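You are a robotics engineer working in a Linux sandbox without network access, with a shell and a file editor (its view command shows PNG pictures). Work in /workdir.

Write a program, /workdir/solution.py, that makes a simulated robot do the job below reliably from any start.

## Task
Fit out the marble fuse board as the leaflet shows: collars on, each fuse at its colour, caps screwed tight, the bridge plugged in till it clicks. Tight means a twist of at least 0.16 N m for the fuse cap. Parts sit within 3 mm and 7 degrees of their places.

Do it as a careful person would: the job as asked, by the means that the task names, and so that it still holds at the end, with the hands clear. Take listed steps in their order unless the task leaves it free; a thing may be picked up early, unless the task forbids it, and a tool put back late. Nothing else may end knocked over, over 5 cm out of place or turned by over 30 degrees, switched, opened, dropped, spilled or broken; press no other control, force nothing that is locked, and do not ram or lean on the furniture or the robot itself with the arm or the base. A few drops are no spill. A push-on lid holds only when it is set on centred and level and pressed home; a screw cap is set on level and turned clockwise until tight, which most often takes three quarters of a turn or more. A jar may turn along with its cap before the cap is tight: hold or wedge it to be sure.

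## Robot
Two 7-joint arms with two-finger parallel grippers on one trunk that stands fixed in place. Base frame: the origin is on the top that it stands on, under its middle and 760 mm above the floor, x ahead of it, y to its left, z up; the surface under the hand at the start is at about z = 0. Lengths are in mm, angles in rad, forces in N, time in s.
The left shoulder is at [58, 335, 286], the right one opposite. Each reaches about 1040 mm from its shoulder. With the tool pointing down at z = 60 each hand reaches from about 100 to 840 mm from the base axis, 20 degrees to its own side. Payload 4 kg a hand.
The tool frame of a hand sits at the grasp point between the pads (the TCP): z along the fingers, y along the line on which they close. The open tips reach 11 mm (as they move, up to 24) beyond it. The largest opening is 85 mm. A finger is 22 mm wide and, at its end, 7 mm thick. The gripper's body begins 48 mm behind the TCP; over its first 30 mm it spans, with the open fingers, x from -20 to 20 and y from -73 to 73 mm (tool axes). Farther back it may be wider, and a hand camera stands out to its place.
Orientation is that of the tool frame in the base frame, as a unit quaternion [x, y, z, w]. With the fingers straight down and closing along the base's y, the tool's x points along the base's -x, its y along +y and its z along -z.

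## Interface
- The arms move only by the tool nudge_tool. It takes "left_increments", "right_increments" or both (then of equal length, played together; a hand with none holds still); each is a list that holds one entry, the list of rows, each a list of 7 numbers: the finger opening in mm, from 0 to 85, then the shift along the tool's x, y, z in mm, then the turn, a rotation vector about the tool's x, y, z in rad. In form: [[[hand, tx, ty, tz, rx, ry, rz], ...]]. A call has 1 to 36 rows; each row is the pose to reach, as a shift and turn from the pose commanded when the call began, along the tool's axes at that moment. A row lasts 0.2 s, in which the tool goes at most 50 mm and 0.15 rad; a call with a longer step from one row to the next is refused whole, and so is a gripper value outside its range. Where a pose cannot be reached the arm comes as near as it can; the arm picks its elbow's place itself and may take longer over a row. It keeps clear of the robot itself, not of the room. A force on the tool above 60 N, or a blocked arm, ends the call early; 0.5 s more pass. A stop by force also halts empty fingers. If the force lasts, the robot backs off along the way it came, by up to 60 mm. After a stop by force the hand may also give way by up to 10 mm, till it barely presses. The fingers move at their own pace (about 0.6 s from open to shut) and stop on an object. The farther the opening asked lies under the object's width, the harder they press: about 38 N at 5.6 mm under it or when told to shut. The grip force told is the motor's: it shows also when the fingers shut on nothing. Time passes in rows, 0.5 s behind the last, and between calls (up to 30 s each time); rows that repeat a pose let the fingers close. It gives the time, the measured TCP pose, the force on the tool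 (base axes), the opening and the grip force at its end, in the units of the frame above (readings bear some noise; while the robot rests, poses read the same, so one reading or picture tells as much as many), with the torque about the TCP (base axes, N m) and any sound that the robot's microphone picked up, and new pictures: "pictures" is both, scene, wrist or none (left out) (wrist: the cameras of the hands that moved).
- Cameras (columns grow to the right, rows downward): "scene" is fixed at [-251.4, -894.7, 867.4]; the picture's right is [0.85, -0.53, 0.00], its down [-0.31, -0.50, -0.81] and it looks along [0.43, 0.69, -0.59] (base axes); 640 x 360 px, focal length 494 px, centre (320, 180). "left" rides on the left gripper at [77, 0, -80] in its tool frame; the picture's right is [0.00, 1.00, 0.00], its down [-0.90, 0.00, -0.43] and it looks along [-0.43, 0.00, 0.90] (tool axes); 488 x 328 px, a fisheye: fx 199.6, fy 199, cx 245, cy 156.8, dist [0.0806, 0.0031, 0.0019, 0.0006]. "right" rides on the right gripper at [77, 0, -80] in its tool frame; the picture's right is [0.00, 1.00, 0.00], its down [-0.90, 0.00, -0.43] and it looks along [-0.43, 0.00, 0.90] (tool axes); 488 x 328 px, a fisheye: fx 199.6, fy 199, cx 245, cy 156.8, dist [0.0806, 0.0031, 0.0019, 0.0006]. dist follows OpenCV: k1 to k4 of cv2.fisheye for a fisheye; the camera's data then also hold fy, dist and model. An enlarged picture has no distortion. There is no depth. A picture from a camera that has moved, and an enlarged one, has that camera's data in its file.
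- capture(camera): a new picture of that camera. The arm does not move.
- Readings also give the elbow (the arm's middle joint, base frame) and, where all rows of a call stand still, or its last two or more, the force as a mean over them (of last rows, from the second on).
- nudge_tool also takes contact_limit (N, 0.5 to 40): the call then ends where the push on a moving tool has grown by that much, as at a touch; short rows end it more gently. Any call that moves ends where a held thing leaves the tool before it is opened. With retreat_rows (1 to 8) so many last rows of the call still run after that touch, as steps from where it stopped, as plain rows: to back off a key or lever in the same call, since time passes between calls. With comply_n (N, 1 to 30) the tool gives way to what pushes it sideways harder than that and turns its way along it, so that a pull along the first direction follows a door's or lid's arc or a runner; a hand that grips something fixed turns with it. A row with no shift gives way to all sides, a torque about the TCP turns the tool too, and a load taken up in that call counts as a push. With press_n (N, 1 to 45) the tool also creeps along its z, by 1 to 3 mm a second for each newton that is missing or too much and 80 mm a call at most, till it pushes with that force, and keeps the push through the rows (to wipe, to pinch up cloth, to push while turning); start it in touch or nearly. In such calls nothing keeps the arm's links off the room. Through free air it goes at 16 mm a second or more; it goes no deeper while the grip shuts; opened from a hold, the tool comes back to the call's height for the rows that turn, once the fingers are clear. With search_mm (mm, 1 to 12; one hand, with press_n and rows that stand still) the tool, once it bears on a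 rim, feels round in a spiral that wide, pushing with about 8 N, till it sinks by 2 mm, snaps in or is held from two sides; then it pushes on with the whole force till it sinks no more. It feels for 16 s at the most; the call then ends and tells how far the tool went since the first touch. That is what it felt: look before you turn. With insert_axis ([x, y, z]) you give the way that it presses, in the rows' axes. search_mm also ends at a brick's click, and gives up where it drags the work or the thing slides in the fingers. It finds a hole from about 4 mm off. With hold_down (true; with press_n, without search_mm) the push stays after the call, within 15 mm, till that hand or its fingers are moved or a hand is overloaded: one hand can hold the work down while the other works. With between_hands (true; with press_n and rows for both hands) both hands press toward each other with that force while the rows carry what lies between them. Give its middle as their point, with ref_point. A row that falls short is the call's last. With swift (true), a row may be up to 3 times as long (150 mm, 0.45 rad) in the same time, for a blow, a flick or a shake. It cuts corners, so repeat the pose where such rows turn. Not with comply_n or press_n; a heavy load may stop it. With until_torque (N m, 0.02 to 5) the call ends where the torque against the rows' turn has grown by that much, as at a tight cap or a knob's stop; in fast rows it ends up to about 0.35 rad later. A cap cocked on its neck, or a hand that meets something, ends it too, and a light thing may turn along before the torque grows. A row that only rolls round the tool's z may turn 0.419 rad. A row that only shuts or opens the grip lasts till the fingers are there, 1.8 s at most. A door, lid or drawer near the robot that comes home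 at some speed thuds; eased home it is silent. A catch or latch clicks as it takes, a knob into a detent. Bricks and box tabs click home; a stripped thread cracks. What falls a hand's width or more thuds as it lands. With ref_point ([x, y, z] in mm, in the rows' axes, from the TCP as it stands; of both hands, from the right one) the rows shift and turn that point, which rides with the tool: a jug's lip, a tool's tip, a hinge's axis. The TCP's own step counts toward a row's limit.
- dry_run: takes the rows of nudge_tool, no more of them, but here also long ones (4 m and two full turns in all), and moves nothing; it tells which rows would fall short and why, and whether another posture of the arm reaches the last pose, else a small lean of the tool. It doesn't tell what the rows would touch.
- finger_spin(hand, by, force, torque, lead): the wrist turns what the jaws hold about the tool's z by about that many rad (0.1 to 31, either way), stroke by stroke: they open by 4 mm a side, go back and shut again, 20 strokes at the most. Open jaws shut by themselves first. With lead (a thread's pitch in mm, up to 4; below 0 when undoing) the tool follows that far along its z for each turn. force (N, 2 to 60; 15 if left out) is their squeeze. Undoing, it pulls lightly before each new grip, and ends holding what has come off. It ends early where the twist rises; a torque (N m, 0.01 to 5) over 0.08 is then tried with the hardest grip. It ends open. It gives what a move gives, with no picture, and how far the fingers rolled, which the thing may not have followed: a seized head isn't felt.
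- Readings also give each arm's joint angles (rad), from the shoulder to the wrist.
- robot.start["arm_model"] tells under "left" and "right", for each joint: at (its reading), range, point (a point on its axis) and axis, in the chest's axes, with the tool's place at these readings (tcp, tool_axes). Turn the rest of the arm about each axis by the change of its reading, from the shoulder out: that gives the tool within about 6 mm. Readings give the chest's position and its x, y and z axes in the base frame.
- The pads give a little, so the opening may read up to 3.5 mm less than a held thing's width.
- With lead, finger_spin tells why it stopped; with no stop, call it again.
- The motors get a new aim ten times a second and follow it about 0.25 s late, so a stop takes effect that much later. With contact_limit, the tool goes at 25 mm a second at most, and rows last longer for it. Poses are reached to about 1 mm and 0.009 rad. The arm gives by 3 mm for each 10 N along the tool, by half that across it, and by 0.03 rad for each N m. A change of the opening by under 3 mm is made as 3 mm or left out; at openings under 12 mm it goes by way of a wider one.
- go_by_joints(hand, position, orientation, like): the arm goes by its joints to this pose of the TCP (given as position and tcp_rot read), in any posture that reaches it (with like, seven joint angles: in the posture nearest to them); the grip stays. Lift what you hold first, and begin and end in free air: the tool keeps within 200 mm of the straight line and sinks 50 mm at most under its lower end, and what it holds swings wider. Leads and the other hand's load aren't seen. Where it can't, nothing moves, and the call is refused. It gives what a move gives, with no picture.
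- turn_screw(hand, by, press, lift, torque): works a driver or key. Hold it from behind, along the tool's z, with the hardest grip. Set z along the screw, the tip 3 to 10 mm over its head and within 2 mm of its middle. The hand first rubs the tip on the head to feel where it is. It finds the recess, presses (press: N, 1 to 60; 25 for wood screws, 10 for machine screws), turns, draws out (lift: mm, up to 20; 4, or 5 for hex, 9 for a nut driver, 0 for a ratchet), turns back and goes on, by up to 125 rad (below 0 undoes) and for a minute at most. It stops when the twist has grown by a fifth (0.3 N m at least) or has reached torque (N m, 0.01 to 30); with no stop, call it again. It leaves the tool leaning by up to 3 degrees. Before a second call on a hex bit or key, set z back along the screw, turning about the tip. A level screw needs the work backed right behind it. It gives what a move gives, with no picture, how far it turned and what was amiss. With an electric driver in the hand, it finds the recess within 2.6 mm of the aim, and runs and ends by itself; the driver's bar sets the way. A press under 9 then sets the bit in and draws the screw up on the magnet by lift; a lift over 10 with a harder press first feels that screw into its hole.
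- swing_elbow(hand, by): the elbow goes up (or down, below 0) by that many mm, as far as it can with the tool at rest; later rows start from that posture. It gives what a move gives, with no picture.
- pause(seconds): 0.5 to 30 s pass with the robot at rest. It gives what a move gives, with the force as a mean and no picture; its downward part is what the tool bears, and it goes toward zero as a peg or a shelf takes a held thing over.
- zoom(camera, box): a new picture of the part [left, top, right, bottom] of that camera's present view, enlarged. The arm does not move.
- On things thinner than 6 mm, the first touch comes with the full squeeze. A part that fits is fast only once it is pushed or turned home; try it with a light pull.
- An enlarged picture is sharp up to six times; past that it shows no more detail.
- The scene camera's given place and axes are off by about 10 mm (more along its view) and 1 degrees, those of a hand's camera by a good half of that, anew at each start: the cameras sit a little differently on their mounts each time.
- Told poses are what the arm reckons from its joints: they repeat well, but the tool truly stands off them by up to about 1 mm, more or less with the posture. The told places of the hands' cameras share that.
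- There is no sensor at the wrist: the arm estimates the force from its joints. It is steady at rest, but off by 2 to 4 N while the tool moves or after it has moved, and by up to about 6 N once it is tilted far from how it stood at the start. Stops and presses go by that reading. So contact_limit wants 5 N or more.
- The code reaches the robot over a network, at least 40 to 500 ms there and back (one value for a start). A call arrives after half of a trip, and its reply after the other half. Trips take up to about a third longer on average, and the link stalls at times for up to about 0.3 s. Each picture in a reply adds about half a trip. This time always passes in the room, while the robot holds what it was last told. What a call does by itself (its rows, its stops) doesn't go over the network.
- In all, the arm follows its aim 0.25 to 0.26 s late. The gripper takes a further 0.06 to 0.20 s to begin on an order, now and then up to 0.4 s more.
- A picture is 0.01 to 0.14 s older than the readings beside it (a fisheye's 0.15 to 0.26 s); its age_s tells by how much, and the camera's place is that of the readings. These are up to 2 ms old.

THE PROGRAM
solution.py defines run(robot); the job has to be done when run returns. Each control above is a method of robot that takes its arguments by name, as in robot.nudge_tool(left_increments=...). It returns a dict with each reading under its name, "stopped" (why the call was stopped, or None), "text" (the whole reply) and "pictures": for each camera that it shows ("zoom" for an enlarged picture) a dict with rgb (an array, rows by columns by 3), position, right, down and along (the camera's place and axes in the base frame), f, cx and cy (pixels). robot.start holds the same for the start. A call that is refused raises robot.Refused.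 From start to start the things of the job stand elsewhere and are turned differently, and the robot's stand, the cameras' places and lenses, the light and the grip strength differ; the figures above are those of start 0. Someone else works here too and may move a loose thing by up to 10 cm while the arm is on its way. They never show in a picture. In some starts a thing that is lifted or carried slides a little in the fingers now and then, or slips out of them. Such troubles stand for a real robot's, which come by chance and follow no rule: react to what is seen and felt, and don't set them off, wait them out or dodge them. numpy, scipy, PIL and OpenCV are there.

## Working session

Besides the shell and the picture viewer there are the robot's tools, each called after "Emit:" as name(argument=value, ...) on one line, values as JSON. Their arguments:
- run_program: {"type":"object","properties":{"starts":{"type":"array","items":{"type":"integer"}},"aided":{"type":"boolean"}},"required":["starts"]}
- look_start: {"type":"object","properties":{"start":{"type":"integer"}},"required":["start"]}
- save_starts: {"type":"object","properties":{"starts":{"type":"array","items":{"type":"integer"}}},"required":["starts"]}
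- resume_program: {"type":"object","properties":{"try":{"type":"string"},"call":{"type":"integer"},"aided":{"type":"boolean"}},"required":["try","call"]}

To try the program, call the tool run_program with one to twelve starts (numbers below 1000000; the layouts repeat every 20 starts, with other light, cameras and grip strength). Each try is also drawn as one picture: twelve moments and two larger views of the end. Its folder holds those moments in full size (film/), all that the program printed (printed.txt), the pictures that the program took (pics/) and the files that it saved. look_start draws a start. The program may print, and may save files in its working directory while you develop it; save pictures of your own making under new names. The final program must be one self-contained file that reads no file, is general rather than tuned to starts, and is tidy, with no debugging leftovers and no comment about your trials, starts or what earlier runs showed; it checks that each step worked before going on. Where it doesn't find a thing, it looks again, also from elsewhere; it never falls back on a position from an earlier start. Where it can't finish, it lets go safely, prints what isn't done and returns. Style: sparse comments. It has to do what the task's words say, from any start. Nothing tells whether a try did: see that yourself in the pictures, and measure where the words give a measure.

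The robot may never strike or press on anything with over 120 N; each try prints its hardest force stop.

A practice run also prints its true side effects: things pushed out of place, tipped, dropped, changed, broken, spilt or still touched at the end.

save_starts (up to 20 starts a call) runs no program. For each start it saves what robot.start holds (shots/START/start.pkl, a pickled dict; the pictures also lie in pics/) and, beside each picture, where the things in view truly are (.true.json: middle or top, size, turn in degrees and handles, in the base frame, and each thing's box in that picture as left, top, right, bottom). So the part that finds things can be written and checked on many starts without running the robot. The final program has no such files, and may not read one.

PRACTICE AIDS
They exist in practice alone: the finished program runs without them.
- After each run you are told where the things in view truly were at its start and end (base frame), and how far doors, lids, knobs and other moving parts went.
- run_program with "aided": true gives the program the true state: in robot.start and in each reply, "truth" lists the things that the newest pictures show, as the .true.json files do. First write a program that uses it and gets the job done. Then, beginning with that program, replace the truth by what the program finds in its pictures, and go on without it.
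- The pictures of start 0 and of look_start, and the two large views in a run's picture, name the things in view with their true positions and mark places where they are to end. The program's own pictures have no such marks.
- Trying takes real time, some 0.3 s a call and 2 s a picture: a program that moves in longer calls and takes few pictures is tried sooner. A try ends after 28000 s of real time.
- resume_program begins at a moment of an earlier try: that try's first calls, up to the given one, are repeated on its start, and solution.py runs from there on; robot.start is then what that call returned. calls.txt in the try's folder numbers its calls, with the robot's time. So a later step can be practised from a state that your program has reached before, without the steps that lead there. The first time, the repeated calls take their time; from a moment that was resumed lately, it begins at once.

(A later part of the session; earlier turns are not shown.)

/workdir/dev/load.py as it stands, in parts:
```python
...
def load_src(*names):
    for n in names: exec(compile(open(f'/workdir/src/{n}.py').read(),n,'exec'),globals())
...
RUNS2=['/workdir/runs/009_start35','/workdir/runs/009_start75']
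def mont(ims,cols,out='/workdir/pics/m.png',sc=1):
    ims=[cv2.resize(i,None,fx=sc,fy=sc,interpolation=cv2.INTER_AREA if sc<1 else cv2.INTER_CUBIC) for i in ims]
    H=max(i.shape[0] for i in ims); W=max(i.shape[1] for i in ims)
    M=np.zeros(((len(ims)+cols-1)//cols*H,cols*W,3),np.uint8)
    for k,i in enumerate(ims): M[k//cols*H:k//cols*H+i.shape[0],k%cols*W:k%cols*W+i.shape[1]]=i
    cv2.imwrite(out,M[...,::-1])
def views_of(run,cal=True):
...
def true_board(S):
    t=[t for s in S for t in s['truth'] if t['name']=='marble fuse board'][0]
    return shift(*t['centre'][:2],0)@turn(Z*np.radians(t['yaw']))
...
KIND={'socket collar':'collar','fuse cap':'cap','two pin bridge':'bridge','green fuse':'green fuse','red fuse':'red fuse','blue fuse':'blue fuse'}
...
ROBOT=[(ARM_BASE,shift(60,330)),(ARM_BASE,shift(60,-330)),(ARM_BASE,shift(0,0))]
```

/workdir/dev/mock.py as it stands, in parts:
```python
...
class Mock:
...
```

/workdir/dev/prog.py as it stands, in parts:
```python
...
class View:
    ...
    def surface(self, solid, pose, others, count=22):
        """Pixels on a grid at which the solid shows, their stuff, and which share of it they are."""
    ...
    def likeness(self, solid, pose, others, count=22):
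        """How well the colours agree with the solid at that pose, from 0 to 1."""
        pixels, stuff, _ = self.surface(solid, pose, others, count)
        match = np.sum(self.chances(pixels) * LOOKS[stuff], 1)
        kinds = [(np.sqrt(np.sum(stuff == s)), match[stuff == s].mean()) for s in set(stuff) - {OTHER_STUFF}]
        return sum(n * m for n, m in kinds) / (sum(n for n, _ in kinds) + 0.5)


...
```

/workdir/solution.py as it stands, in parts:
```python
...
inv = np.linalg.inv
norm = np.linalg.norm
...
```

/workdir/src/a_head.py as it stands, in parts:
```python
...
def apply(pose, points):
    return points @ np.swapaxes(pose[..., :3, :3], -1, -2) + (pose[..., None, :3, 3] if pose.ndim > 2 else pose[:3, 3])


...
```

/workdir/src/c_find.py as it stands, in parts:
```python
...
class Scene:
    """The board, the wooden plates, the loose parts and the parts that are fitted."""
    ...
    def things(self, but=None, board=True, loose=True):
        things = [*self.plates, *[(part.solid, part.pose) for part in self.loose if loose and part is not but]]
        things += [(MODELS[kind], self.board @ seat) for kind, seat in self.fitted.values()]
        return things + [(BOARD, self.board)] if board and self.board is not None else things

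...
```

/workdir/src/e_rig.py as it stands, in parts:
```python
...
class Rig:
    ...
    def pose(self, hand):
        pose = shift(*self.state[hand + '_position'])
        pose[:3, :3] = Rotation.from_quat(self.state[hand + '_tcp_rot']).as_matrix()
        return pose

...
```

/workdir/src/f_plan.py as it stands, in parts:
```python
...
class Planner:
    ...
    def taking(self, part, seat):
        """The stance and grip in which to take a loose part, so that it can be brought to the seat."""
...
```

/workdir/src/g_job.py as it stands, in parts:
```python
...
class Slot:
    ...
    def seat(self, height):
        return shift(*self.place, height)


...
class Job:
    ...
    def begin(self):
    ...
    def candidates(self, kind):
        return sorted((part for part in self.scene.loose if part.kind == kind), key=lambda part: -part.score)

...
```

```bash
cd /workdir && pkill -f mock.py; cat > /tmp/d1.py <<'E'
import sys; sys.argv=['x']; __name__='m'
exec(open('/workdir/dev/mock.py').read())
m=Mock(15,log=True); j=Job(m); j.begin()
for p in m.parts: print('true',p.kind,p.pose[:3,3],p.pose[:3,2])
for p in j.scene.loose: print('seen',p.kind,p.pose[:3,3],p.pose[:3,2],p.score)
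for s,p in j.scene.plates: print(PLATES.index(s),p[:3,3],p[:3,0])
for s,p in m.plates: print('true',PLATES.index(s),p[:3,3],p[:3,0])
for p in j.candidates('bridge'): print(j.planner.taking(p,j.scene.board@SLOTS[-1].seat(24)))
E
python3 /tmp/d1.py | tail -32
```

```text
      23.3 nudge ['left'] 4  cpu 0.0
true collar [275.   315.    10.05] [0. 0. 1.]
true green fuse [350.   240.     9.95] [0. 0. 1.]
true collar [275.   240.    10.05] [0. 0. 1.]
true red fuse [350.   165.     9.95] [0. 0. 1.]
true collar [267.   158.    10.05] [0. 0. 1.]
true blue fuse [350.   315.     9.95] [0. 0. 1.]
true bridge [ 348. -372.   12.] [0. 0. 1.]
true cap [ 325.   -230.      9.97] [0. 0. 1.]
true cap [ 251.   -313.      9.98] [0. 0. 1.]
true cap [ 281.   -391.      9.98] [0. 0. 1.]
seen bridge [ 347.38 -373.13   10.8 ] [-0. -0.  1.] 0.8785259939443223
seen cap [ 280.61 -389.21    5.83] [-0.03 -0.07  1.  ] 0.8388011444784887
seen cap [ 325.16 -232.27   10.01] [-0.    0.04  1.  ] 0.8265555884755726
seen cap [ 252.96 -313.2    10.05] [-0.06  0.01  1.  ] 0.818140215279618
seen green fuse [349.04 239.65   9.93] [ 0.01 -0.    1.  ] 0.7099643902570627
seen blue fuse [349.3  314.03   9.99] [0.   0.01 1.  ] 0.7064494777824474
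seen red fuse [349.97 164.1    9.95] [-0.01  0.01  1.  ] 0.6519946265254333
seen collar [274.53 314.32  10.06] [-0.02  0.01  1.  ] 0.5842037916016211
seen collar [274.52 239.45  10.04] [-0.01 -0.01  1.  ] 0.5762772390821821
seen collar [266.61 157.44  10.12] [-0.01 -0.01  1.  ] 0.5495569780682842
0 [309.24 238.84   0.  ] [ 1. -0.  0.]
1 [ 309.54 -280.18    0.  ] [ 1. -0.  0.]
true 0 [310. 240.   0.] [1. 0. 0.]
true 1 [ 310. -280.    0.] [1. 0. 0.]
(Stance(hand='right', pose=array([[   0.05,    1.  ,    0.  ,  347.22],
       [   1.  ,   -0.05,    0.  , -373.14],
       [   0.  ,    0.  ,   -1.  ,   57.76],
       [   0.  ,    0.  ,    0.  ,    1.  ]]), q=array([-0.29,  0.47, -0.17,  2.34,  0.23,  0.34,  1.43]), cost=np.float64(0.3925988772227641)), Grip(pose=array([[-1.  ,  0.  ,  0.  ,  0.  ],
       [ 0.  ,  1.  ,  0.  ,  0.  ],
       [ 0.  ,  0.  , -1.  , 46.96],
       [ 0.  ,  0.  ,  0.  ,  1.  ]]), width=18, opening=35, cost=0.0))
```

```bash
cd /workdir && grep -n -v "^      " /tmp/m1.txt | sed -n 1,60p | grep -v regrip; grep -n -B45 -m1 "^bridge" /tmp/m1.txt
```

```text
1:=== layout 15
22:   [mock 51] seated collar on the green socket off 0.1
35:   [mock 70] seated collar on the red socket off 0.1
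48:   [mock 89] seated collar on the blue socket off 0.2
62:   [mock 109] seated green fuse off 0.1
76:   [mock 128] seated red fuse off 0.2
90:   [mock 150] seated blue fuse off 0.4
105:   [mock 176] seated cap on the green socket off 0.2
125:   [mock 233] go_by_joints right 1.55
137:   [mock 249] seated cap on the red socket off 0.2
158:   [mock 308] go_by_joints right 0.64
169:   [mock 323] seated cap on the blue socket off 0.5
199:   [mock 397] search bridge off 0.5
201:   [mock 397] seated bridge off 0.0
203:bridge: the part is not in its place
208:   [mock 412] go_by_joints right 0.97
213:   [mock 428] go_by_joints left 0.48
223:   [mock 474] go_by_joints right 1.33
226:   [mock 488] go_by_joints right 1.83
229:   [mock 496] go_by_joints left 1.36
231:bridge: no such part is to be found within reach
234:   [mock 517] go_by_joints left 1.63
247:   [mock 568] go_by_joints right 0.44
251:   [mock 584] go_by_joints left 1.31
253:bridge: no such part is to be found within reach
257:   [mock 603] go_by_joints right 0.49
258:Current thread 0x00007f97aa935780 (most recent call first):
260:  File "/workdir/src/d_arm.py", line 32 in forward
261:  File "/workdir/src/d_arm.py", line 47 in solve
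262:  File "/workdir/src/f_plan.py", line 115 in rate
263:  File "/workdir/src/f_plan.py", line 161 in takings
264:  File "/workdir/src/f_plan.py", line 148 in taking
265:  File "/workdir/src/g_job.py", line 263 in choose
266:  File "/workdir/src/g_job.py", line 273 in fetch
267:  File "/workdir/src/g_job.py", line 72 in fill
268:  File "/workdir/src/g_job.py", line 59 in persist
269:  File "/workdir/src/g_job.py", line 50 in <genexpr>
270:  File "/workdir/src/g_job.py", line 50 in run
271:  File "/workdir/src/g_job.py", line 529 in run
272:  File "/workdir/dev/mock.py", line 249 in <module>
276:   [mock 615] go_by_joints left 1.01
286:   [mock 656] go_by_joints right 0.78
158-   [mock 308] go_by_joints right 0.64
159-      309.7 dry cpu 0.9
160-      310.4 nudge ['right'] 4  cpu 0.0
161-      311.9 nudge ['right'] 4 8.0 cpu 0.0
162-      313.8 nudge ['right'] 1  cpu 0.0
163-      315.1 nudge ['right'] 2 16.0 cpu 0.0
164-      316.4 nudge ['right'] 9  cpu 0.0
165-      318.9 dry cpu 0.2
166-      319.6 nudge ['right'] 2  cpu 0.0
167-      321.1 nudge ['right'] 4 8.0 cpu 0.1
168-      322.9 nudge ['right'] 1  cpu 0.0
169-   [mock 323] seated cap on the blue socket off 0.5
170-      324.2 nudge ['right'] 2  cpu 0.0
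171-      325.9 nudge ['right'] 10  cpu 0.3
172-      329.1 nudge ['right'] 2  cpu 0.2
173-      330.2 nudge ['right'] 4 8.0 cpu 0.0
174-      332.1 nudge ['right'] 12  cpu 0.0
175-      335.2 nudge ['right'] 16  cpu 0.0
176-   [mock 335] regrip off [-0.2  0.1]
177-      339.5 nudge ['right'] 14  cpu 0.0
178-      343.4 nudge ['right'] 16  cpu 0.0
179-   [mock 343] regrip off [-0.2  0.1]
180-      347.7 nudge ['right'] 14  cpu 0.0
181-      351.6 nudge ['right'] 16  cpu 0.0
182-   [mock 352] regrip off [-0.2  0.1]
183-      355.9 nudge ['right'] 3  cpu 0.0
184-      357.6 nudge ['right'] 6  cpu 0.0
185-   [mock 358] regrip off [-0.  -0.2]
186-      374.2 spin cpu 0.0
187-      374.9 nudge ['right'] 2  cpu 0.0
188-      376.8 nudge ['right'] 8  cpu 0.5
189-      380.0 dry cpu 1.0
190-      380.7 nudge ['right'] 3  cpu 0.0
191-      382.0 nudge ['right'] 4 8.0 cpu 0.0
192-      383.8 nudge ['right'] 1  cpu 0.0
193-      385.1 nudge ['right'] 2 16.0 cpu 0.0
194-      386.4 nudge ['right'] 10  cpu 0.0
195-      389.1 dry cpu 0.1
196-      389.8 nudge ['right'] 4  cpu 0.0
197-      391.7 nudge ['right'] 4 8.0 cpu 0.1
198-      392.7 nudge ['right'] 5 25 cpu 0.0
199-   [mock 397] search bridge off 0.5
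200-      397.4 nudge ['right'] 1  cpu 0.0
201-   [mock 397] seated bridge off 0.0
202-      398.7 nudge ['right'] 2  cpu 0.0
203:bridge: the part is not in its place
```

```bash
cd /workdir && cat > dev/t_conf.py <<'E'
exec(open('/workdir/dev/load.py').read())
load_src('d_arm','e_rig','f_plan','g_job')
for run_ in RUNS2:
    S,cams=views_of(run_)
    for k,s in enumerate(S):
        print(k,s['tag'],s['hand'],s['width'],s['tool'][:3,3],len(s['truth']))
E
python3 dev/t_conf.py | head -90
```

```text
0 near socket collar left 66.5 [304.6 314.9 113.9] 16
1 over collar left 50.0 [315.9  47.2  97.5] 16
2 down collar left 50.0 [316.5  46.6  63.9] 16
3 placed collar left 60.0 [340.   54.6 140.8] 16
4 near socket collar left 66.0 [303.  248.6 114.1] 16
5 over collar left 49.6 [332.3 -18.9  98.2] 15
6 down collar left 49.6 [332.2 -18.5  63.7] 15
7 placed collar left 60.9 [351.7  -5.4 140.3] 15
8 near socket collar left 66.8 [295.1 166.8 114.5] 16
9 over collar left 49.1 [348.3 -85.   98.2] 15
10 down collar left 49.1 [349.3 -84.1  64.1] 15
11 placed collar left 60.4 [368.3 -71.1 140.8] 15
12 near green fuse left 40.5 [380.2 249.4 149.2] 16
13 over fuse left 21.9 [316.7  49.2 129.9] 16
14 down fuse left 21.9 [316.7  48.8  90.8] 16
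15 placed fuse left 34.3 [335.3  62.7 167.2] 16
16 near red fuse left 40.5 [379.4 174.8 148.5] 16
17 over fuse left 21.9 [332.9 -17.1 130.9] 15
18 down fuse left 21.9 [333.6 -17.4  90. ] 15
19 placed fuse left 34.3 [352.6  -4.1 167.3] 15
20 near blue fuse left 40.5 [379.6 323.9 148.3] 16
21 over fuse left 21.9 [351.4 -80.  130.2] 15
22 down fuse left 21.9 [349.7 -83.5  89.5] 15
23 placed fuse left 34.3 [353.9 -81.2 106.6] 15
24 board done left 34.3 [353.9 -81.2 106.6] 15
25 near fuse cap right 54.4 [ 355.3 -229.6  130.1] 16
26 over cap right 38.1 [316.6  44.2 131.2] 16
27 down cap right 37.6 [318.   44.5 102.9] 16
28 placed cap right 51.7 [341.6  44.5 179.7] 16
29 turn cap right 56.8 [310.9  44.1  93.8] 16
30 turn cap right 55.9 [311.8  44.4  90.6] 16
31 placed cap right 52.0 [312.8  44.5 171.4] 16
32 near fuse cap right 55.3 [ 280.5 -304.2  129.5] 16
33 over cap right 38.1 [332.1 -17.2 131.8] 16
34 down cap right 38.1 [331.7 -17.2 103.4] 16
35 placed cap right 52.0 [346.4   0.9 180.4] 16
36 turn cap right 56.4 [327.6 -21.9  94.4] 16
37 turn cap right 55.9 [327.4 -21.7  90.4] 16
38 placed cap right 52.0 [327.6 -22.7 171.3] 16
39 near fuse cap right 54.7 [ 309.5 -381.2  130.1] 16
40 over cap right 37.6 [349.2 -85.  132. ] 16
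41 down cap right 36.7 [349.5 -84.3 102.7] 16
42 placed cap right 52.0 [369.1 -72.4 179.1] 16
43 turn cap right 55.9 [344.3 -87.3  93.6] 16
44 turn cap right 55.3 [344.5 -87.9  89.4] 16
45 placed cap right 52.0 [342.8 -88.4 170.3] 16
46 near two pin bridge right 36.0 [ 349.8 -340.4  140.3] 16
47 over bridge right 18.0 [403.5 -66.5 100.5] 16
48 down bridge right 18.0 [403.9 -66.7  91. ] 16
49 press bridge right 18.0 [403.4 -63.5  77.1] 16
50 press bridge right 18.0 [403.4 -63.5  77.1] 16
51 press bridge right 18.0 [403.3 -63.3  76.4] 16
52 press bridge right 18.0 [403.2 -62.5  64.3] 16
53 placed bridge right 35.5 [398.  -39.1 122.1] 16
54 board done right 35.5 [387.6 -34.2 172.2] 16
0 near socket collar left 66.3 [274.5 315.3 115.1] 16
1 over collar left 0.0 [309.   45.5  95.9] 16
2 down collar left 0.0 [309.2  45.7  76.8] 16
3 placed collar left 60.8 [308.8  45.5 157.3] 15
4 near socket collar left 66.9 [274.9 240.  115.3] 16
5 over collar left 50.0 [325.5 -22.1  95.1] 15
6 down collar left 50.0 [326.3 -21.4  61.9] 15
7 placed collar left 60.0 [325.3 -20.7 142.8] 15
8 near socket collar left 65.9 [265.9 157.5 115.1] 16
9 over collar left 49.2 [342.6 -88.7  96.3] 15
10 down collar left 49.2 [344.3 -87.3  62.1] 15
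11 placed collar left 60.4 [342.3 -88.3 142.7] 15
12 near green fuse left 40.5 [351.5 239.6 151.4] 16
13 over fuse left 22.0 [308.8  45.7 128.3] 16
14 down fuse left 22.0 [308.4  44.6  87.8] 16
15 placed fuse left 34.4 [308.6  45.5 167.9] 15
16 near red fuse left 40.5 [349.8 165.  149.4] 16
17 over fuse left 22.0 [325.  -22.3 128.1] 15
18 down fuse left 22.0 [326.6 -21.8  88.1] 15
19 placed fuse left 34.4 [325.5 -22.1 168.6] 15
20 near blue fuse left 40.5 [349.5 315.1 150.4] 16
21 over fuse left 22.0 [341.8 -88.4 127.8] 15
22 down fuse left 22.0 [343.2 -88.2  96. ] 15
23 placed fuse left 34.4 [341.2 -88.3 175.7] 15
24 board done left 34.4 [341.2 -88.3 175.7] 15
25 near fuse cap right 54.3 [ 324.9 -230.2  130.9] 16
26 over cap right 38.0 [309.2  44.3 129.9] 16
27 down cap right 37.6 [309.   43.3 100.3] 16
28 turn cap right 37.6 [309.2  43.   98.7] 16
29 turn cap right 38.0 [309.1  43.8  97.4] 16
30 turn cap right 37.6 [309.2  43.5  94.5] 16
31 placed cap right 52.8 [309.5  43.6 174.9] 16
32 near fuse cap right 52.8 [ 249.9 -313.7  131.8] 16
33 over cap right 0.0 [325.4 -22.4 128.9] 16
34 down cap right 0.0 [325.2 -21.1 101.8] 16
```

```bash
cd /workdir && cat > dev/t_conf.py <<'E'
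exec(open('/workdir/dev/load.py').read())
load_src('d_arm','e_rig','f_plan','g_job')
def state(s,board):
    out={}
    for t in s['truth']:
        if t['name'] in KIND:
            k=KIND[t['name']]; loc=apply(inv(board),np.array(t['centre']))
            for slot in SLOTS:
                if slot.kind==k and norm(loc[:2]-slot.place)<6: out[slot]=t['foot_top_z'][0]
    return out
ims=[]
for run_ in RUNS2:
    S,cams=views_of(run_)
    for k,s in enumerate(S):
        if not s['tag'].startswith(('placed','board')): continue
        v=s['view']; B=true_board([s]); st=state(s,B)
        sc=Scene(ROBOT); sc.board=B; sc.fitted={sl:(sl.kind,sl.seat(h)) for sl,h in st.items()}
        pose,sup=fit(BOARD,B,[v],sc.things(board=False),(4,4,.8,.004,.004,.03),reach=4)
        print(k,s['tag'],'board sup %.2f like %.2f'%(sup,v.likeness(BOARD,pose,sc.things(board=False),40)),(pose-B)[:3,3])
        kind=s['tag'].split()[-1]
        for slot in SLOTS:
            if not slot.kind.endswith(kind): continue
            solid=HELD[slot.kind]; others=[(MODELS[a],pose@b) for sl,(a,b) in sc.fitted.items() if sl is not slot]+[(BOARD,pose)]
            res=[]
            for h in slot.home+np.array([0,7,14]):
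                p,su=fit(solid,pose@slot.seat(h),[v],others,(1.5,1.5,3,.03,.03,.02),reach=3.5); res.append((np.sqrt(su*v.likeness(solid,p,others)),su,v.likeness(solid,p,others),inv(pose)@p,v.surface(solid,p,others)[2]))
            r=max(res,key=lambda r:r[0])
            print('     %-28s true %-6s score %.2f (sup %.2f like %.2f seen %.2f) h %.1f off %.1f tilt %.2f'%(slot.name,st.get(slot),r[0],r[1],r[2],r[4],r[3][2,3],norm(r[3][:2,3]-slot.place),np.arccos(r[3][2,2])))
        ims.append(np.clip(v.rgb*200/v.camera.white,0,255).astype(np.uint8))
mont(ims[:15],5,sc=.7)
E
python3 dev/t_conf.py
```

```text
3 placed collar board sup 0.65 like 0.79 [ 1.17 -1.35  1.  ]
     collar on the green socket   true 36.0   score 0.86 (sup 0.80 like 0.93 seen 0.82) h 34.7 off 1.2 tilt 0.01
     collar on the red socket     true None   score 0.21 (sup 0.30 like 0.16 seen 0.52) h 44.5 off 1.8 tilt 0.03
     collar on the blue socket    true None   score 0.00 (sup 0.00 like 0.00 seen 0.00) h 36.0 off 0.0 tilt nan
7 placed collar board sup 0.63 like 0.79 [ 1.21 -1.12 -0.1 ]
     collar on the green socket   true 36.0   score 0.67 (sup 0.71 like 0.64 seen 0.45) h 46.5 off 2.3 tilt 0.07
     collar on the red socket     true 36.0   score 0.84 (sup 0.78 like 0.91 seen 0.81) h 35.0 off 1.4 tilt 0.02
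     collar on the blue socket    true None   score 0.20 (sup 0.26 like 0.15 seen 0.57) h 47.2 off 1.8 tilt 0.03
11 placed collar board sup 0.66 like 0.77 [ 0.85 -1.33 -0.4 ]
     collar on the green socket   true 36.0   score 0.00 (sup 0.00 like 0.00 seen 0.00) h 36.0 off 0.0 tilt 0.00
     collar on the red socket     true 36.0   score 0.70 (sup 0.72 like 0.69 seen 0.45) h 46.5 off 1.4 tilt 0.03
     collar on the blue socket    true 36.0   score 0.85 (sup 0.79 like 0.91 seen 0.82) h 35.2 off 1.3 tilt 0.02
15 placed fuse board sup 0.66 like 0.84 [-0.08 -2.02 -0.14]
     green fuse                   true 28.0   score 0.83 (sup 0.85 like 0.82 seen 1.00) h 28.3 off 0.8 tilt 0.01
     red fuse                     true None   score 0.31 (sup 0.30 like 0.31 seen 0.89) h 25.8 off 0.9 tilt 0.06
     blue fuse                    true None   score 0.00 (sup 0.00 like 0.00 seen 0.00) h 28.0 off 0.0 tilt 0.00
19 placed fuse board sup 0.66 like 0.79 [ 0.43 -1.19  0.4 ]
     green fuse                   true 28.0   score 0.73 (sup 0.78 like 0.67 seen 0.80) h 28.7 off 0.6 tilt 0.01
     red fuse                     true 28.0   score 0.82 (sup 0.84 like 0.81 seen 0.99) h 28.7 off 0.5 tilt 0.01
     blue fuse                    true None   score 0.27 (sup 0.33 like 0.23 seen 0.92) h 28.6 off 2.7 tilt 0.04
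23 placed fuse board sup 0.71 like 0.78 [ 0.51 -1.57  0.22]
     green fuse                   true 28.0   score 0.00 (sup 0.00 like 0.00 seen 0.00) h 28.0 off 0.0 tilt 0.00
     red fuse                     true 28.0   score 0.73 (sup 0.82 like 0.66 seen 0.68) h 29.5 off 1.6 tilt 0.01
     blue fuse                    true 28.0   score 0.81 (sup 0.85 like 0.78 seen 0.95) h 28.9 off 1.0 tilt 0.01
24 board done board sup 0.70 like 0.76 [ 0.56 -1.41 -0.1 ]
28 placed cap board sup 0.70 like 0.81 [-0.05 -0.61 -0.47]
     cap on the green socket      true 59.0   score 0.75 (sup 0.71 like 0.79 seen 1.00) h 58.8 off 0.8 tilt 0.02
     cap on the red socket        true None   score 0.40 (sup 0.36 like 0.43 seen 0.73) h 48.3 off 3.1 tilt 0.09
     cap on the blue socket       true None   score 0.00 (sup 0.00 like 0.00 seen 0.00) h 48.0 off 0.0 tilt 0.00
31 placed cap board sup 0.69 like 0.82 [ 0.51 -0.54  0.05]
     cap on the green socket      true 48.0   score 0.83 (sup 0.81 like 0.85 seen 1.00) h 47.8 off 0.3 tilt 0.02
     cap on the red socket        true None   score 0.41 (sup 0.51 like 0.32 seen 0.47) h 56.0 off 4.9 tilt 0.13
     cap on the blue socket       true None   score 0.00 (sup 0.00 like 0.00 seen 0.00) h 48.0 off 0.0 tilt 0.00
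35 placed cap board sup 0.70 like 0.78 [ 0.47 -0.86 -0.11]
     cap on the green socket      true 48.0   score 0.72 (sup 0.67 like 0.77 seen 0.70) h 49.5 off 0.2 tilt 0.02
     cap on the red socket        true 59.0   score 0.74 (sup 0.73 like 0.76 seen 1.00) h 59.2 off 0.3 tilt 0.01
     cap on the blue socket       true None   score 0.43 (sup 0.51 like 0.36 seen 1.00) h 44.9 off 0.2 tilt 0.03
38 placed cap board sup 0.68 like 0.80 [ 0.06 -0.96  0.28]
     cap on the green socket      true 48.0   score 0.81 (sup 0.83 like 0.80 seen 0.92) h 47.9 off 0.6 tilt 0.01
     cap on the red socket        true 48.0   score 0.81 (sup 0.78 like 0.84 seen 1.00) h 47.9 off 0.4 tilt 0.01
     cap on the blue socket       true None   score 0.38 (sup 0.40 like 0.36 seen 0.63) h 45.2 off 4.6 tilt 0.11
42 placed cap board sup 0.71 like 0.84 [-0.01 -0.67 -0.18]
     cap on the green socket      true 48.0   score 0.00 (sup 0.00 like 0.00 seen 0.00) h 48.0 off 0.0 tilt 0.00
     cap on the red socket        true 48.0   score 0.71 (sup 0.70 like 0.72 seen 0.68) h 49.0 off 0.5 tilt 0.02
     cap on the blue socket       true 59.0   score 0.75 (sup 0.71 like 0.80 seen 1.00) h 59.2 off 0.4 tilt 0.01
45 placed cap board sup 0.70 like 0.78 [-0.07 -1.41  0.13]
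     cap on the green socket      true 48.0   score 0.00 (sup 0.00 like 0.00 seen 0.00) h 48.0 off 0.0 tilt 0.00
     cap on the red socket        true 48.0   score 0.80 (sup 0.80 like 0.80 seen 0.83) h 48.1 off 0.5 tilt 0.01
     cap on the blue socket       true 48.0   score 0.80 (sup 0.77 like 0.83 seen 1.00) h 47.3 off 0.2 tilt 0.01
53 placed bridge board sup 0.59 like 0.84 [ 0.33 -0.13 -0.14]
     bridge                       true 24.0   score 0.89 (sup 0.87 like 0.91 seen 1.00) h 23.0 off 0.4 tilt 0.00
54 board done board sup 0.72 like 0.77 [-0.53 -0.15 -0.73]
3 placed collar board sup 0.65 like 0.78 [0.32 0.88 0.03]
     collar on the green socket   true None   score 0.20 (sup 0.24 like 0.17 seen 0.78) h 37.1 off 0.9 tilt 0.15
     collar on the red socket     true None   score 0.23 (sup 0.29 like 0.18 seen 0.68) h 32.3 off 1.0 tilt 0.02
     collar on the blue socket    true None   score 0.00 (sup 0.00 like 0.00 seen 0.00) h 36.0 off 0.0 tilt 0.00
7 placed collar board sup 0.68 like 0.80 [0.53 0.83 0.14]
     collar on the green socket   true None   score 0.19 (sup 0.31 like 0.12 seen 0.44) h 47.2 off 1.5 tilt 0.06
     collar on the red socket     true 36.0   score 0.79 (sup 0.79 like 0.79 seen 0.70) h 33.5 off 0.5 tilt 0.04
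     collar on the blue socket    true None   score 0.18 (sup 0.22 like 0.14 seen 0.65) h 34.1 off 0.6 tilt 0.01
11 placed collar board sup 0.71 like 0.77 [ 0.11  0.81 -0.34]
     collar on the green socket   true None   score 0.00 (sup 0.00 like 0.00 seen 0.00) h 36.0 off 0.0 tilt 0.00
     collar on the red socket     true 36.0   score 0.83 (sup 0.81 like 0.84 seen 0.45) h 33.2 off 1.3 tilt 0.04
     collar on the blue socket    true 36.0   score 0.82 (sup 0.82 like 0.82 seen 0.72) h 34.2 off 0.8 tilt 0.09
15 placed fuse board sup 0.65 like 0.79 [0.32 0.57 0.11]
     green fuse                   true 28.0   score 0.78 (sup 0.77 like 0.79 seen 0.89) h 28.3 off 0.5 tilt 0.00
     red fuse                     true None   score 0.26 (sup 0.29 like 0.23 seen 0.88) h 32.3 off 4.4 tilt 0.04
     blue fuse                    true None   score 0.00 (sup 0.00 like 0.00 seen 0.00) h 28.0 off 0.0 tilt 0.00
19 placed fuse board sup 0.67 like 0.82 [0.29 0.58 0.04]
     green fuse                   true 28.0   score 0.66 (sup 0.76 like 0.58 seen 0.52) h 29.2 off 1.1 tilt 0.01
     red fuse                     true 28.0   score 0.75 (sup 0.81 like 0.70 seen 0.90) h 28.8 off 0.8 tilt 0.01
     blue fuse                    true None   score 0.24 (sup 0.27 like 0.21 seen 0.88) h 27.6 off 2.1 tilt 0.02
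23 placed fuse board sup 0.70 like 0.79 [ 0.43  0.86 -0.15]
     green fuse                   true 28.0   score 0.00 (sup 0.00 like 0.00 seen 0.00) h 28.0 off 0.0 tilt 0.00
     red fuse                     true 28.0   score 0.68 (sup 0.80 like 0.59 seen 0.47) h 29.6 off 2.0 tilt 0.02
     blue fuse                    true 28.0   score 0.76 (sup 0.81 like 0.72 seen 0.89) h 28.7 off 1.1 tilt 0.00
24 board done board sup 0.67 like 0.75 [0.35 0.88 0.18]
31 placed cap board sup 0.73 like 0.83 [-0.14 -0.16 -0.6 ]
     cap on the green socket      true 55.0   score 0.73 (sup 0.68 like 0.79 seen 1.00) h 54.8 off 0.1 tilt 0.00
     cap on the red socket        true None   score 0.36 (sup 0.36 like 0.36 seen 0.82) h 46.5 off 1.7 tilt 0.08
     cap on the blue socket       true None   score 0.00 (sup 0.00 like 0.00 seen 0.00) h 48.0 off 0.0 tilt 0.00
41 placed cap board sup 0.69 like 0.81 [ 0.09 -0.21 -0.1 ]
     cap on the green socket      true 55.0   score 0.71 (sup 0.66 like 0.76 seen 0.62) h 53.6 off 0.5 tilt 0.01
     cap on the red socket        true None   score 0.41 (sup 0.31 like 0.53 seen 1.00) h 50.8 off 2.1 tilt 0.02
     cap on the blue socket       true None   score 0.32 (sup 0.34 like 0.31 seen 0.87) h 44.0 off 2.2 tilt 0.08
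47 placed cap board sup 0.71 like 0.82 [-0.08  0.18 -0.16]
     cap on the green socket      true 55.0   score 0.00 (sup 0.00 like 0.00 seen 0.00) h 48.0 off 0.0 tilt 0.00
     cap on the red socket        true None   score 0.48 (sup 0.53 like 0.43 seen 0.79) h 49.3 off 1.6 tilt 0.08
     cap on the blue socket       true 59.0   score 0.73 (sup 0.71 like 0.76 seen 1.00) h 59.7 off 0.6 tilt 0.02
55 placed bridge board sup 0.55 like 0.81 [-0.88 -0.6  -0.25]
     bridge                       true 38.0   score 0.64 (sup 0.86 like 0.47 seen 1.00) h 34.7 off 1.7 tilt 0.01
56 board done board sup 0.67 like 0.76 [-0.67 -0.05  0.39]/workdir/dev/t_conf.py:28: RuntimeWarning: invalid value encountered in arccos
  print('     %-28s true %-6s score %.2f (sup %.2f like %.2f seen %.2f) h %.1f off %.1f tilt %.2f'%(slot.name,st.get(slot),r[0],r[1],r[2],r[4],r[3][2,3],norm(r[3][:2,3]-slot.place),np.arccos(r[3][2,2])))
```

View /workdir/pics/m.png

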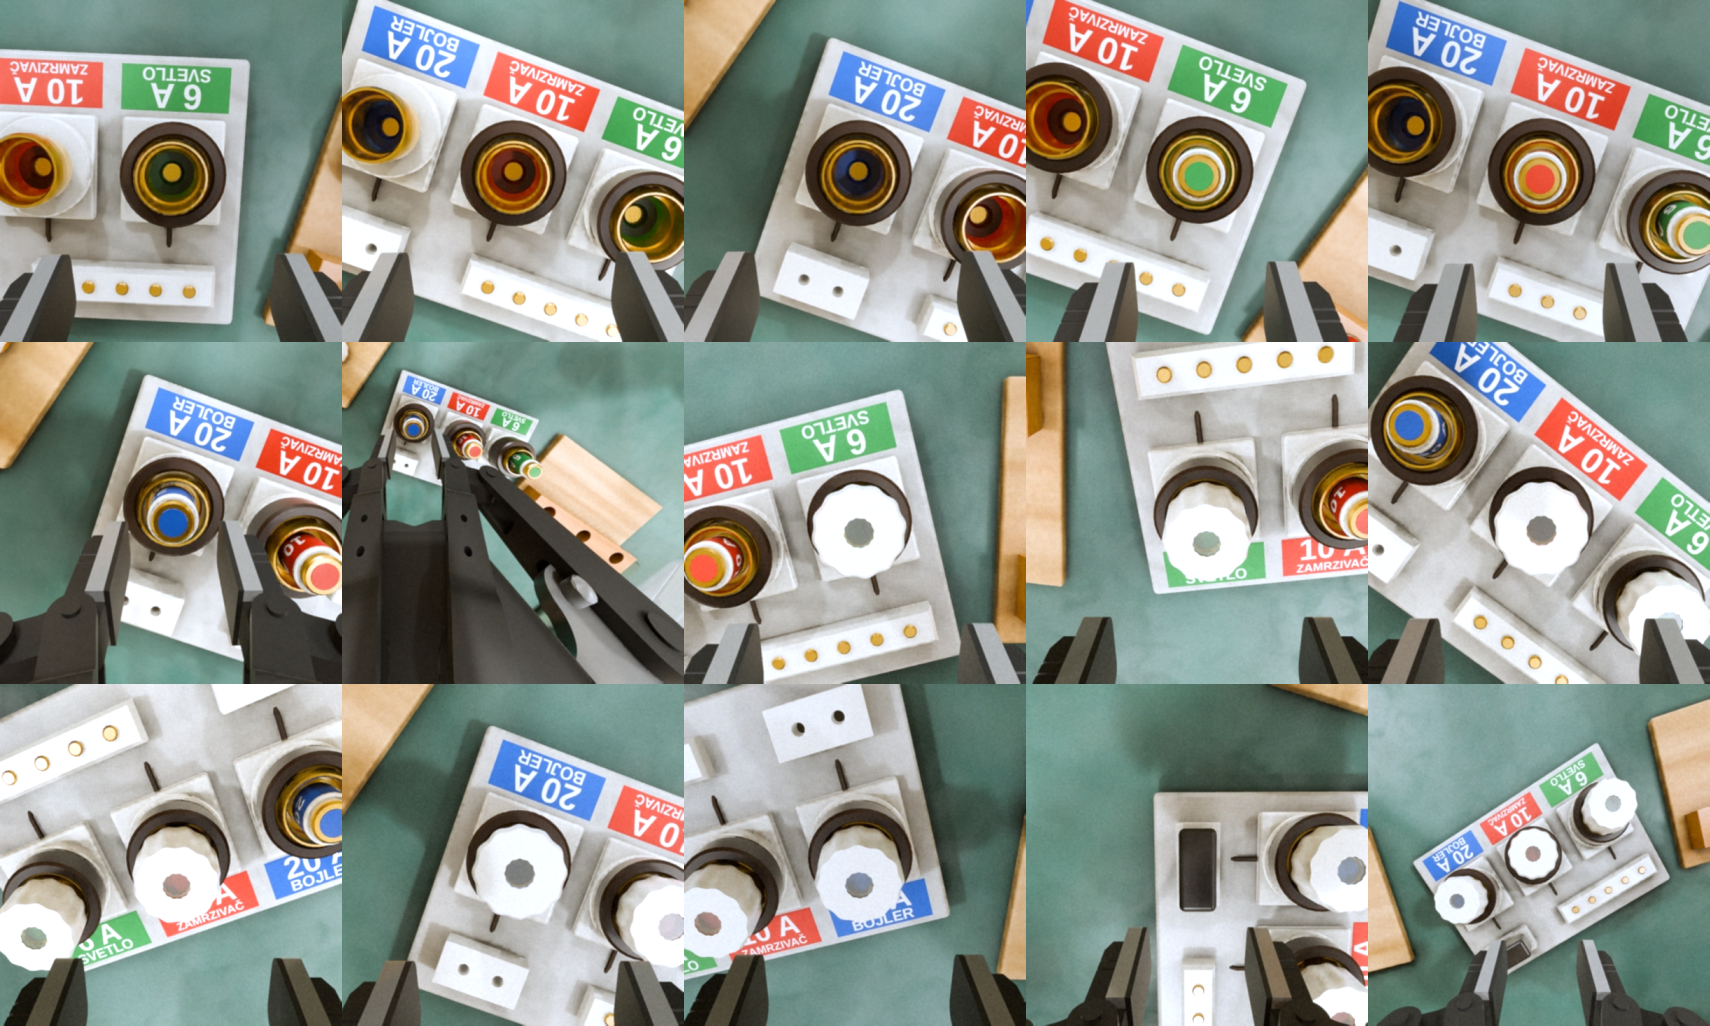

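```bash
cd /workdir && grep -h "^travel\|^goto" runs/009_start35/log.txt runs/009_start75/log.txt | cut -c1-170 | head -70; sed -n 60,85p dev/exp_lib.py
```

```text
travel left [305. 315. 114.] rows 6 dt 1.9 err [ 0.3 -0.1  0.4] 0.003 sw 0.55 0.82 q [-0.771  0.808 -1.257  2.136  0.693  1.143  2.227]
travel left [316.  47.  98.] rows 7 dt 2.7 err [-1.  -0.5  0.7] 0.005 sw 0.55 0.76 q [ 0.005  0.873 -1.044  1.85   0.555  0.97   1.587]
travel left [304. 249. 114.] rows 5 dt 1.8 err [ 0.6 -0.1  0.3] 0.005 sw 0.55 0.74 q [-0.621  0.749 -1.18   2.138  0.564  0.995  1.937]
travel left [332. -18.  98.] rows 7 dt 2.7 err [ 0.1  1.1 -0.3] 0.005 sw 0.55 0.69 q [ 0.136  0.857 -0.941  1.759  0.468  0.876  1.347]
travel left [296. 167. 114.] rows 5 dt 1.8 err [ 0.6  0.1 -0.1] 0.002 sw 0.55 0.71 q [-0.358  0.74  -1.131  2.094  0.511  0.932  1.778]
travel left [349. -85.  98.] rows 7 dt 2.1 err [-1.4 -0.9  0.8] 0.007 sw 0.55 0.7 q [ 0.302  0.929 -0.887  1.539  0.456  0.967  1.323]
travel left [380. 249. 148.] rows 8 dt 2.4 err [-0.4  0.1 -1. ] 0.007 sw 0.55 0.74 q [-0.572  0.759 -1.129  1.862  0.501  1.19   2.089]
travel left [316.  49. 130.] rows 5 dt 1.6 err [-0.6 -0.8  0.9] 0.002 sw 0.55 0.63 q [-0.042  0.717 -0.991  1.908  0.377  0.873  1.457]
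travel left [380. 174. 148.] rows 3 dt 1.5 err [ 0.   0.7 -0.1] 0.004 sw 0.55 0.73 q [-0.372  0.775 -1.096  1.81   0.468  1.162  1.957]
travel left [333. -18. 130.] rows 5 dt 1.6 err [ 0.4 -0.6  1.5] 0.004 sw 0.55 0.65 q [ 0.141  0.791 -0.935  1.724  0.387  0.939  1.393]
travel left [380. 324. 148.] rows 9 dt 3.2 err [ 0.  -0.2  0.1] 0.005 sw 0.55 0.71 q [-0.749  0.738 -1.1    1.873  0.508  1.215  2.271]
travel left [350. -85. 130.] rows 10 dt 2.5 err [-3.2  3.1 -1.2] 0.004 sw 0.55 0.66 q [ 0.293  0.859 -0.878  1.524  0.382  1.019  1.374]
travel left [372. 339. 226.] rows 11 dt 3.7 err [ 0.  -0.9  0.6] 0.006 sw 0.55 0.71 q [-0.784  0.7   -1.126  1.669  0.354  1.532  2.403]
travel right [ 356. -230.  130.] rows 5 dt 1.8 err [ 0.3  0.4 -0. ] 0.005 sw -0.3 -0.35 q [-0.187  0.557 -0.616  1.932  0.225  1.035  2.597]
travel right [317.  45. 132.] rows 7 dt 2.0 err [0.8 0.6 0.5] 0.007 sw -0.3 -0.44 q [ 0.471  0.759 -0.607  1.532  0.178  1.133  2.082]
travel right [ 280. -304.  130.] rows 24 dt 6.1 err [-0.4 -0.3  0.4] 0.004 sw 0.3 0.41 q [ 0.916  0.452  0.997  2.241 -0.325  0.96  -2.525]
travel right [331. -16. 132.] rows 8 dt 2.2 err [-1.2  1.3  0.3] 0.001 sw 0.55 0.46 q [ 1.293  0.744  0.719  1.585 -0.405  1.295 -2.714]
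travel right [ 310. -382.  130.] rows 22 dt 5.7 err [0.4 0.9 0. ] 0.006 sw 0.3 0.46 q [ 0.66   0.515  1.007  2.161 -0.305  0.969 -2.299]
travel right [349. -85. 132.] rows 8 dt 2.2 err [-0.4  0.3 -0.1] 0.007 sw 0.55 0.5 q [ 1.192  0.709  0.82   1.716 -0.466  1.269 -2.749]
travel right [ 350. -341.  142.] rows 13 dt 3.3 err [-1.  -0.1  1. ] 0.004 sw 0.0 0.22 q [ 0.82   0.328  0.702  2.238  0.126  0.712 -1.859]
travel right [404. -66. 101.] rows 8 dt 2.9 err [ 0.7 -1.2  0.5] 0.006 sw 0.3 0.29 q [ 1.14   0.688  0.483  1.721 -0.038  0.935 -2.035]
travel right [388. -34. 172.] rows 34 dt 8.1 err [ 0.6 -0.4  0.3] 0.006 sw 0.3 -0.6 q [ 0.072  0.75  -0.869  1.546  0.293  1.21   1.892]
travel left [275. 315. 115.] rows 8 dt 2.5 err [0.5 0.3 0.4] 0.007 sw 0.55 0.29 q [-0.74   0.29  -0.958  2.464  0.459  0.559  2.552]
travel left [309.  45.  95.] rows 7 dt 2.6 err [1.1 0.  0.5] 0.004 sw 0.55 0.92 q [ 0.079  0.918 -1.278  2.011  1.031  1.084  1.29 ]
travel left [275. 240. 115.] rows 5 dt 2.8 err [0.1 0.  0.2] 0.007 sw 0.55 0.98 q [-0.616  0.812 -1.583  2.416  1.005  1.031  1.497]
travel left [325. -22.  95.] rows 7 dt 2.4 err [ 0.5 -0.8 -0. ] 0.003 sw 0.55 0.93 q [ 0.243  0.965 -1.208  1.801  1.005  1.145  1.34 ]
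travel left [267. 158. 115.] rows 5 dt 2.7 err [ 1.1 -0.5  0.4] 0.004 sw 0.55 0.85 q [-0.251  0.75  -1.429  2.313  0.956  0.974  1.339]
travel left [342. -89.  95.] rows 7 dt 2.3 err [-0.8 -0.6  0.6] 0.007 sw 0.55 0.94 q [ 0.391  1.026 -1.147  1.562  0.977  1.218  1.414]
travel left [350. 240. 150.] rows 9 dt 3.4 err [-1.5 -0.4 -1.6] 0.009 sw 0.55 0.93 q [-0.66   0.782 -1.524  2.159  0.895  1.14   1.822]
travel left [309.  45. 128.] rows 5 dt 2.0 err [-0.6 -0.8  0.9] 0.003 sw 0.55 0.84 q [ 0.07   0.813 -1.264  1.969  0.901  1.086  1.401]
travel left [350. 165. 150.] rows 4 dt 2.6 err [0.2 0.1 0.4] 0.006 sw 0.55 0.78 q [-0.377  0.703 -1.349  2.079  0.81   1.047  1.456]
travel left [325. -22. 128.] rows 5 dt 2.7 err [-2.   0.1  0.1] 0.004 sw 0.55 0.79 q [ 0.255  0.834 -1.124  1.766  0.84   1.108  1.169]
travel left [350. 315. 150.] rows 9 dt 3.4 err [ 0.4  0.2 -0.6] 0.006 sw 0.55 0.84 q [-0.939  0.709 -1.496  2.204  0.845  1.059  1.81 ]
travel left [342. -89. 128.] rows 11 dt 3.2 err [-1.7 -0.6  1.5] 0.007 sw 0.55 0.8 q [ 0.424  0.909 -1.047  1.536  0.834  1.192  1.208]
travel left [372. 340. 226.] rows 11 dt 4.4 err [-0.2  0.1 -1.3] 0.005 sw 0.55 0.92 q [-0.85   0.827 -1.337  1.667  0.473  1.602  2.246]
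travel right [ 325. -230.  131.] rows 6 dt 2.2 err [ 0.1 -0.2  0.4] 0.007 sw -0.3 -0.26 q [-0.241  0.326 -0.738  2.258  0.363  0.672  2.379]
travel right [309.  45. 129.] rows 7 dt 2.4 err [-0.9  0.8 -0.7] 0.003 sw -0.3 -0.4 q [ 0.565  0.635 -0.641  1.738  0.463  0.923  1.744]
travel right [ 251. -313.  131.] rows 14 dt 4.4 err [ 0.8 -1.  -0.5] 0.005 sw -0.3 -0.1 q [-0.663  0.099 -0.787  2.503  0.134  0.572  2.604]
travel right [325. -22. 129.] rows 8 dt 2.7 err [-2.3  0.3  1.3] 0.009 sw -0.55 -0.68 q [ 0.178  0.737 -1.063  1.874  0.764  1.012  1.257]
travel right [ 281. -391.  131.] rows 10 dt 4.3 err [-1.2  0.6 -1.1] 0.008 sw -0.55 -0.63 q [-1.326  0.527 -1.435  2.395  0.759  0.827  2.485]
travel right [342. -89. 129.] rows 8 dt 2.8 err [-0.4  1.   0.7] 0.003 sw -0.55 -0.62 q [-0.003  0.654 -1.054  1.991  0.724  0.93   1.71 ]
travel right [ 348. -372.  143.] rows 34 dt 9.3 err [-0.3  0.3 -0.2] 0.006 sw -0.3 0.01 q [-0.04   0.216  0.127  2.243 -0.045  0.681 -1.417]
travel right [404. -73.  99.] rows 8 dt 2.7 err [-1.1  0.   0.1] 0.005 sw 0.0 -0.04 q [ 0.616  0.557 -0.033  1.859  0.023  0.73  -1.986]
travel right [389. -32. 172.] rows 33 dt 9.3 err [-0.   0.3 -0.1] 0.005 sw 0.0 -0.97 q [-0.047  0.953 -1.257  1.529  0.616  1.342  1.611]
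        cost = np.abs(S - s.swivel(h)) + 0.5 * np.abs(q - s.q(h)).max(1) + 100 * (room < 0.12) + 5 * np.maximum(0, 0.3 - room) + 0.02 * (np.arange(len(TT)) // len(sw))
        k = cost.argmin()
        if room[k] < 0.05: print('unreachable', h, Ts[0][:3, 3]); return None
        u = np.linspace(0, 1, 121)
        T = s.arm[h].forward(s.q(h) + u[:, None] * (q[k] - s.q(h)))[2]
        T[:, 2, 3] = np.maximum(T[:, 2, 3], T[0, 2, 3] + u * (T[-1, 2, 3] - T[0, 2, 3]))
        T[-1] = TT[k]; T[0] = s.pose(h)
        D = inv(T[:-1]) @ T[1:]
        c = np.r_[0, np.cumsum(np.maximum(norm(D[:, :3, 3], axis=1) / 42, norm(rotvec(D), axis=1) / 0.128))]
        n = int(np.ceil(c[-1]))
        return T[np.minimum(120, np.searchsorted(c, np.arange(1, n + 1) * c[-1] / n))], q[k], S[k]
    def travel(s, **goals):
        plans = {h: s.plan(h, T) for h, T in goals.items()}
        if any(p is None for p in plans.values()): return False
        n = max(len(p[0]) for p in plans.values()); t0 = s.last['t']
        for a in range(0, n, 20):
            kw = {}
            for h, p in plans.items():
                D = inv(s.pose(h)) @ p[0][np.minimum(np.arange(a, min(n, a + 20)), len(p[0]) - 1)]
                kw[h + '_increments'] = [np.c_[np.full(len(D), s.grip[h]), D[:, :3, 3], rotvec(D)].tolist()]
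            s.last = s.r.nudge_tool(**kw)
            if s.last['stopped']: print('STOP', s.last['stopped']); return False
        for h, p in plans.items():
            D = inv(p[0][-1]) @ s.pose(h)
            print('travel', h, p[0][-1][:3, 3].round(), 'rows', n, 'dt', round(s.last['t'] - t0, 1), 'err', D[:3, 3].round(1), norm(rotvec(D)).round(3), 'sw', p[2], round(s.swivel(h), 2), 'q', s.q(h))
        return True
```

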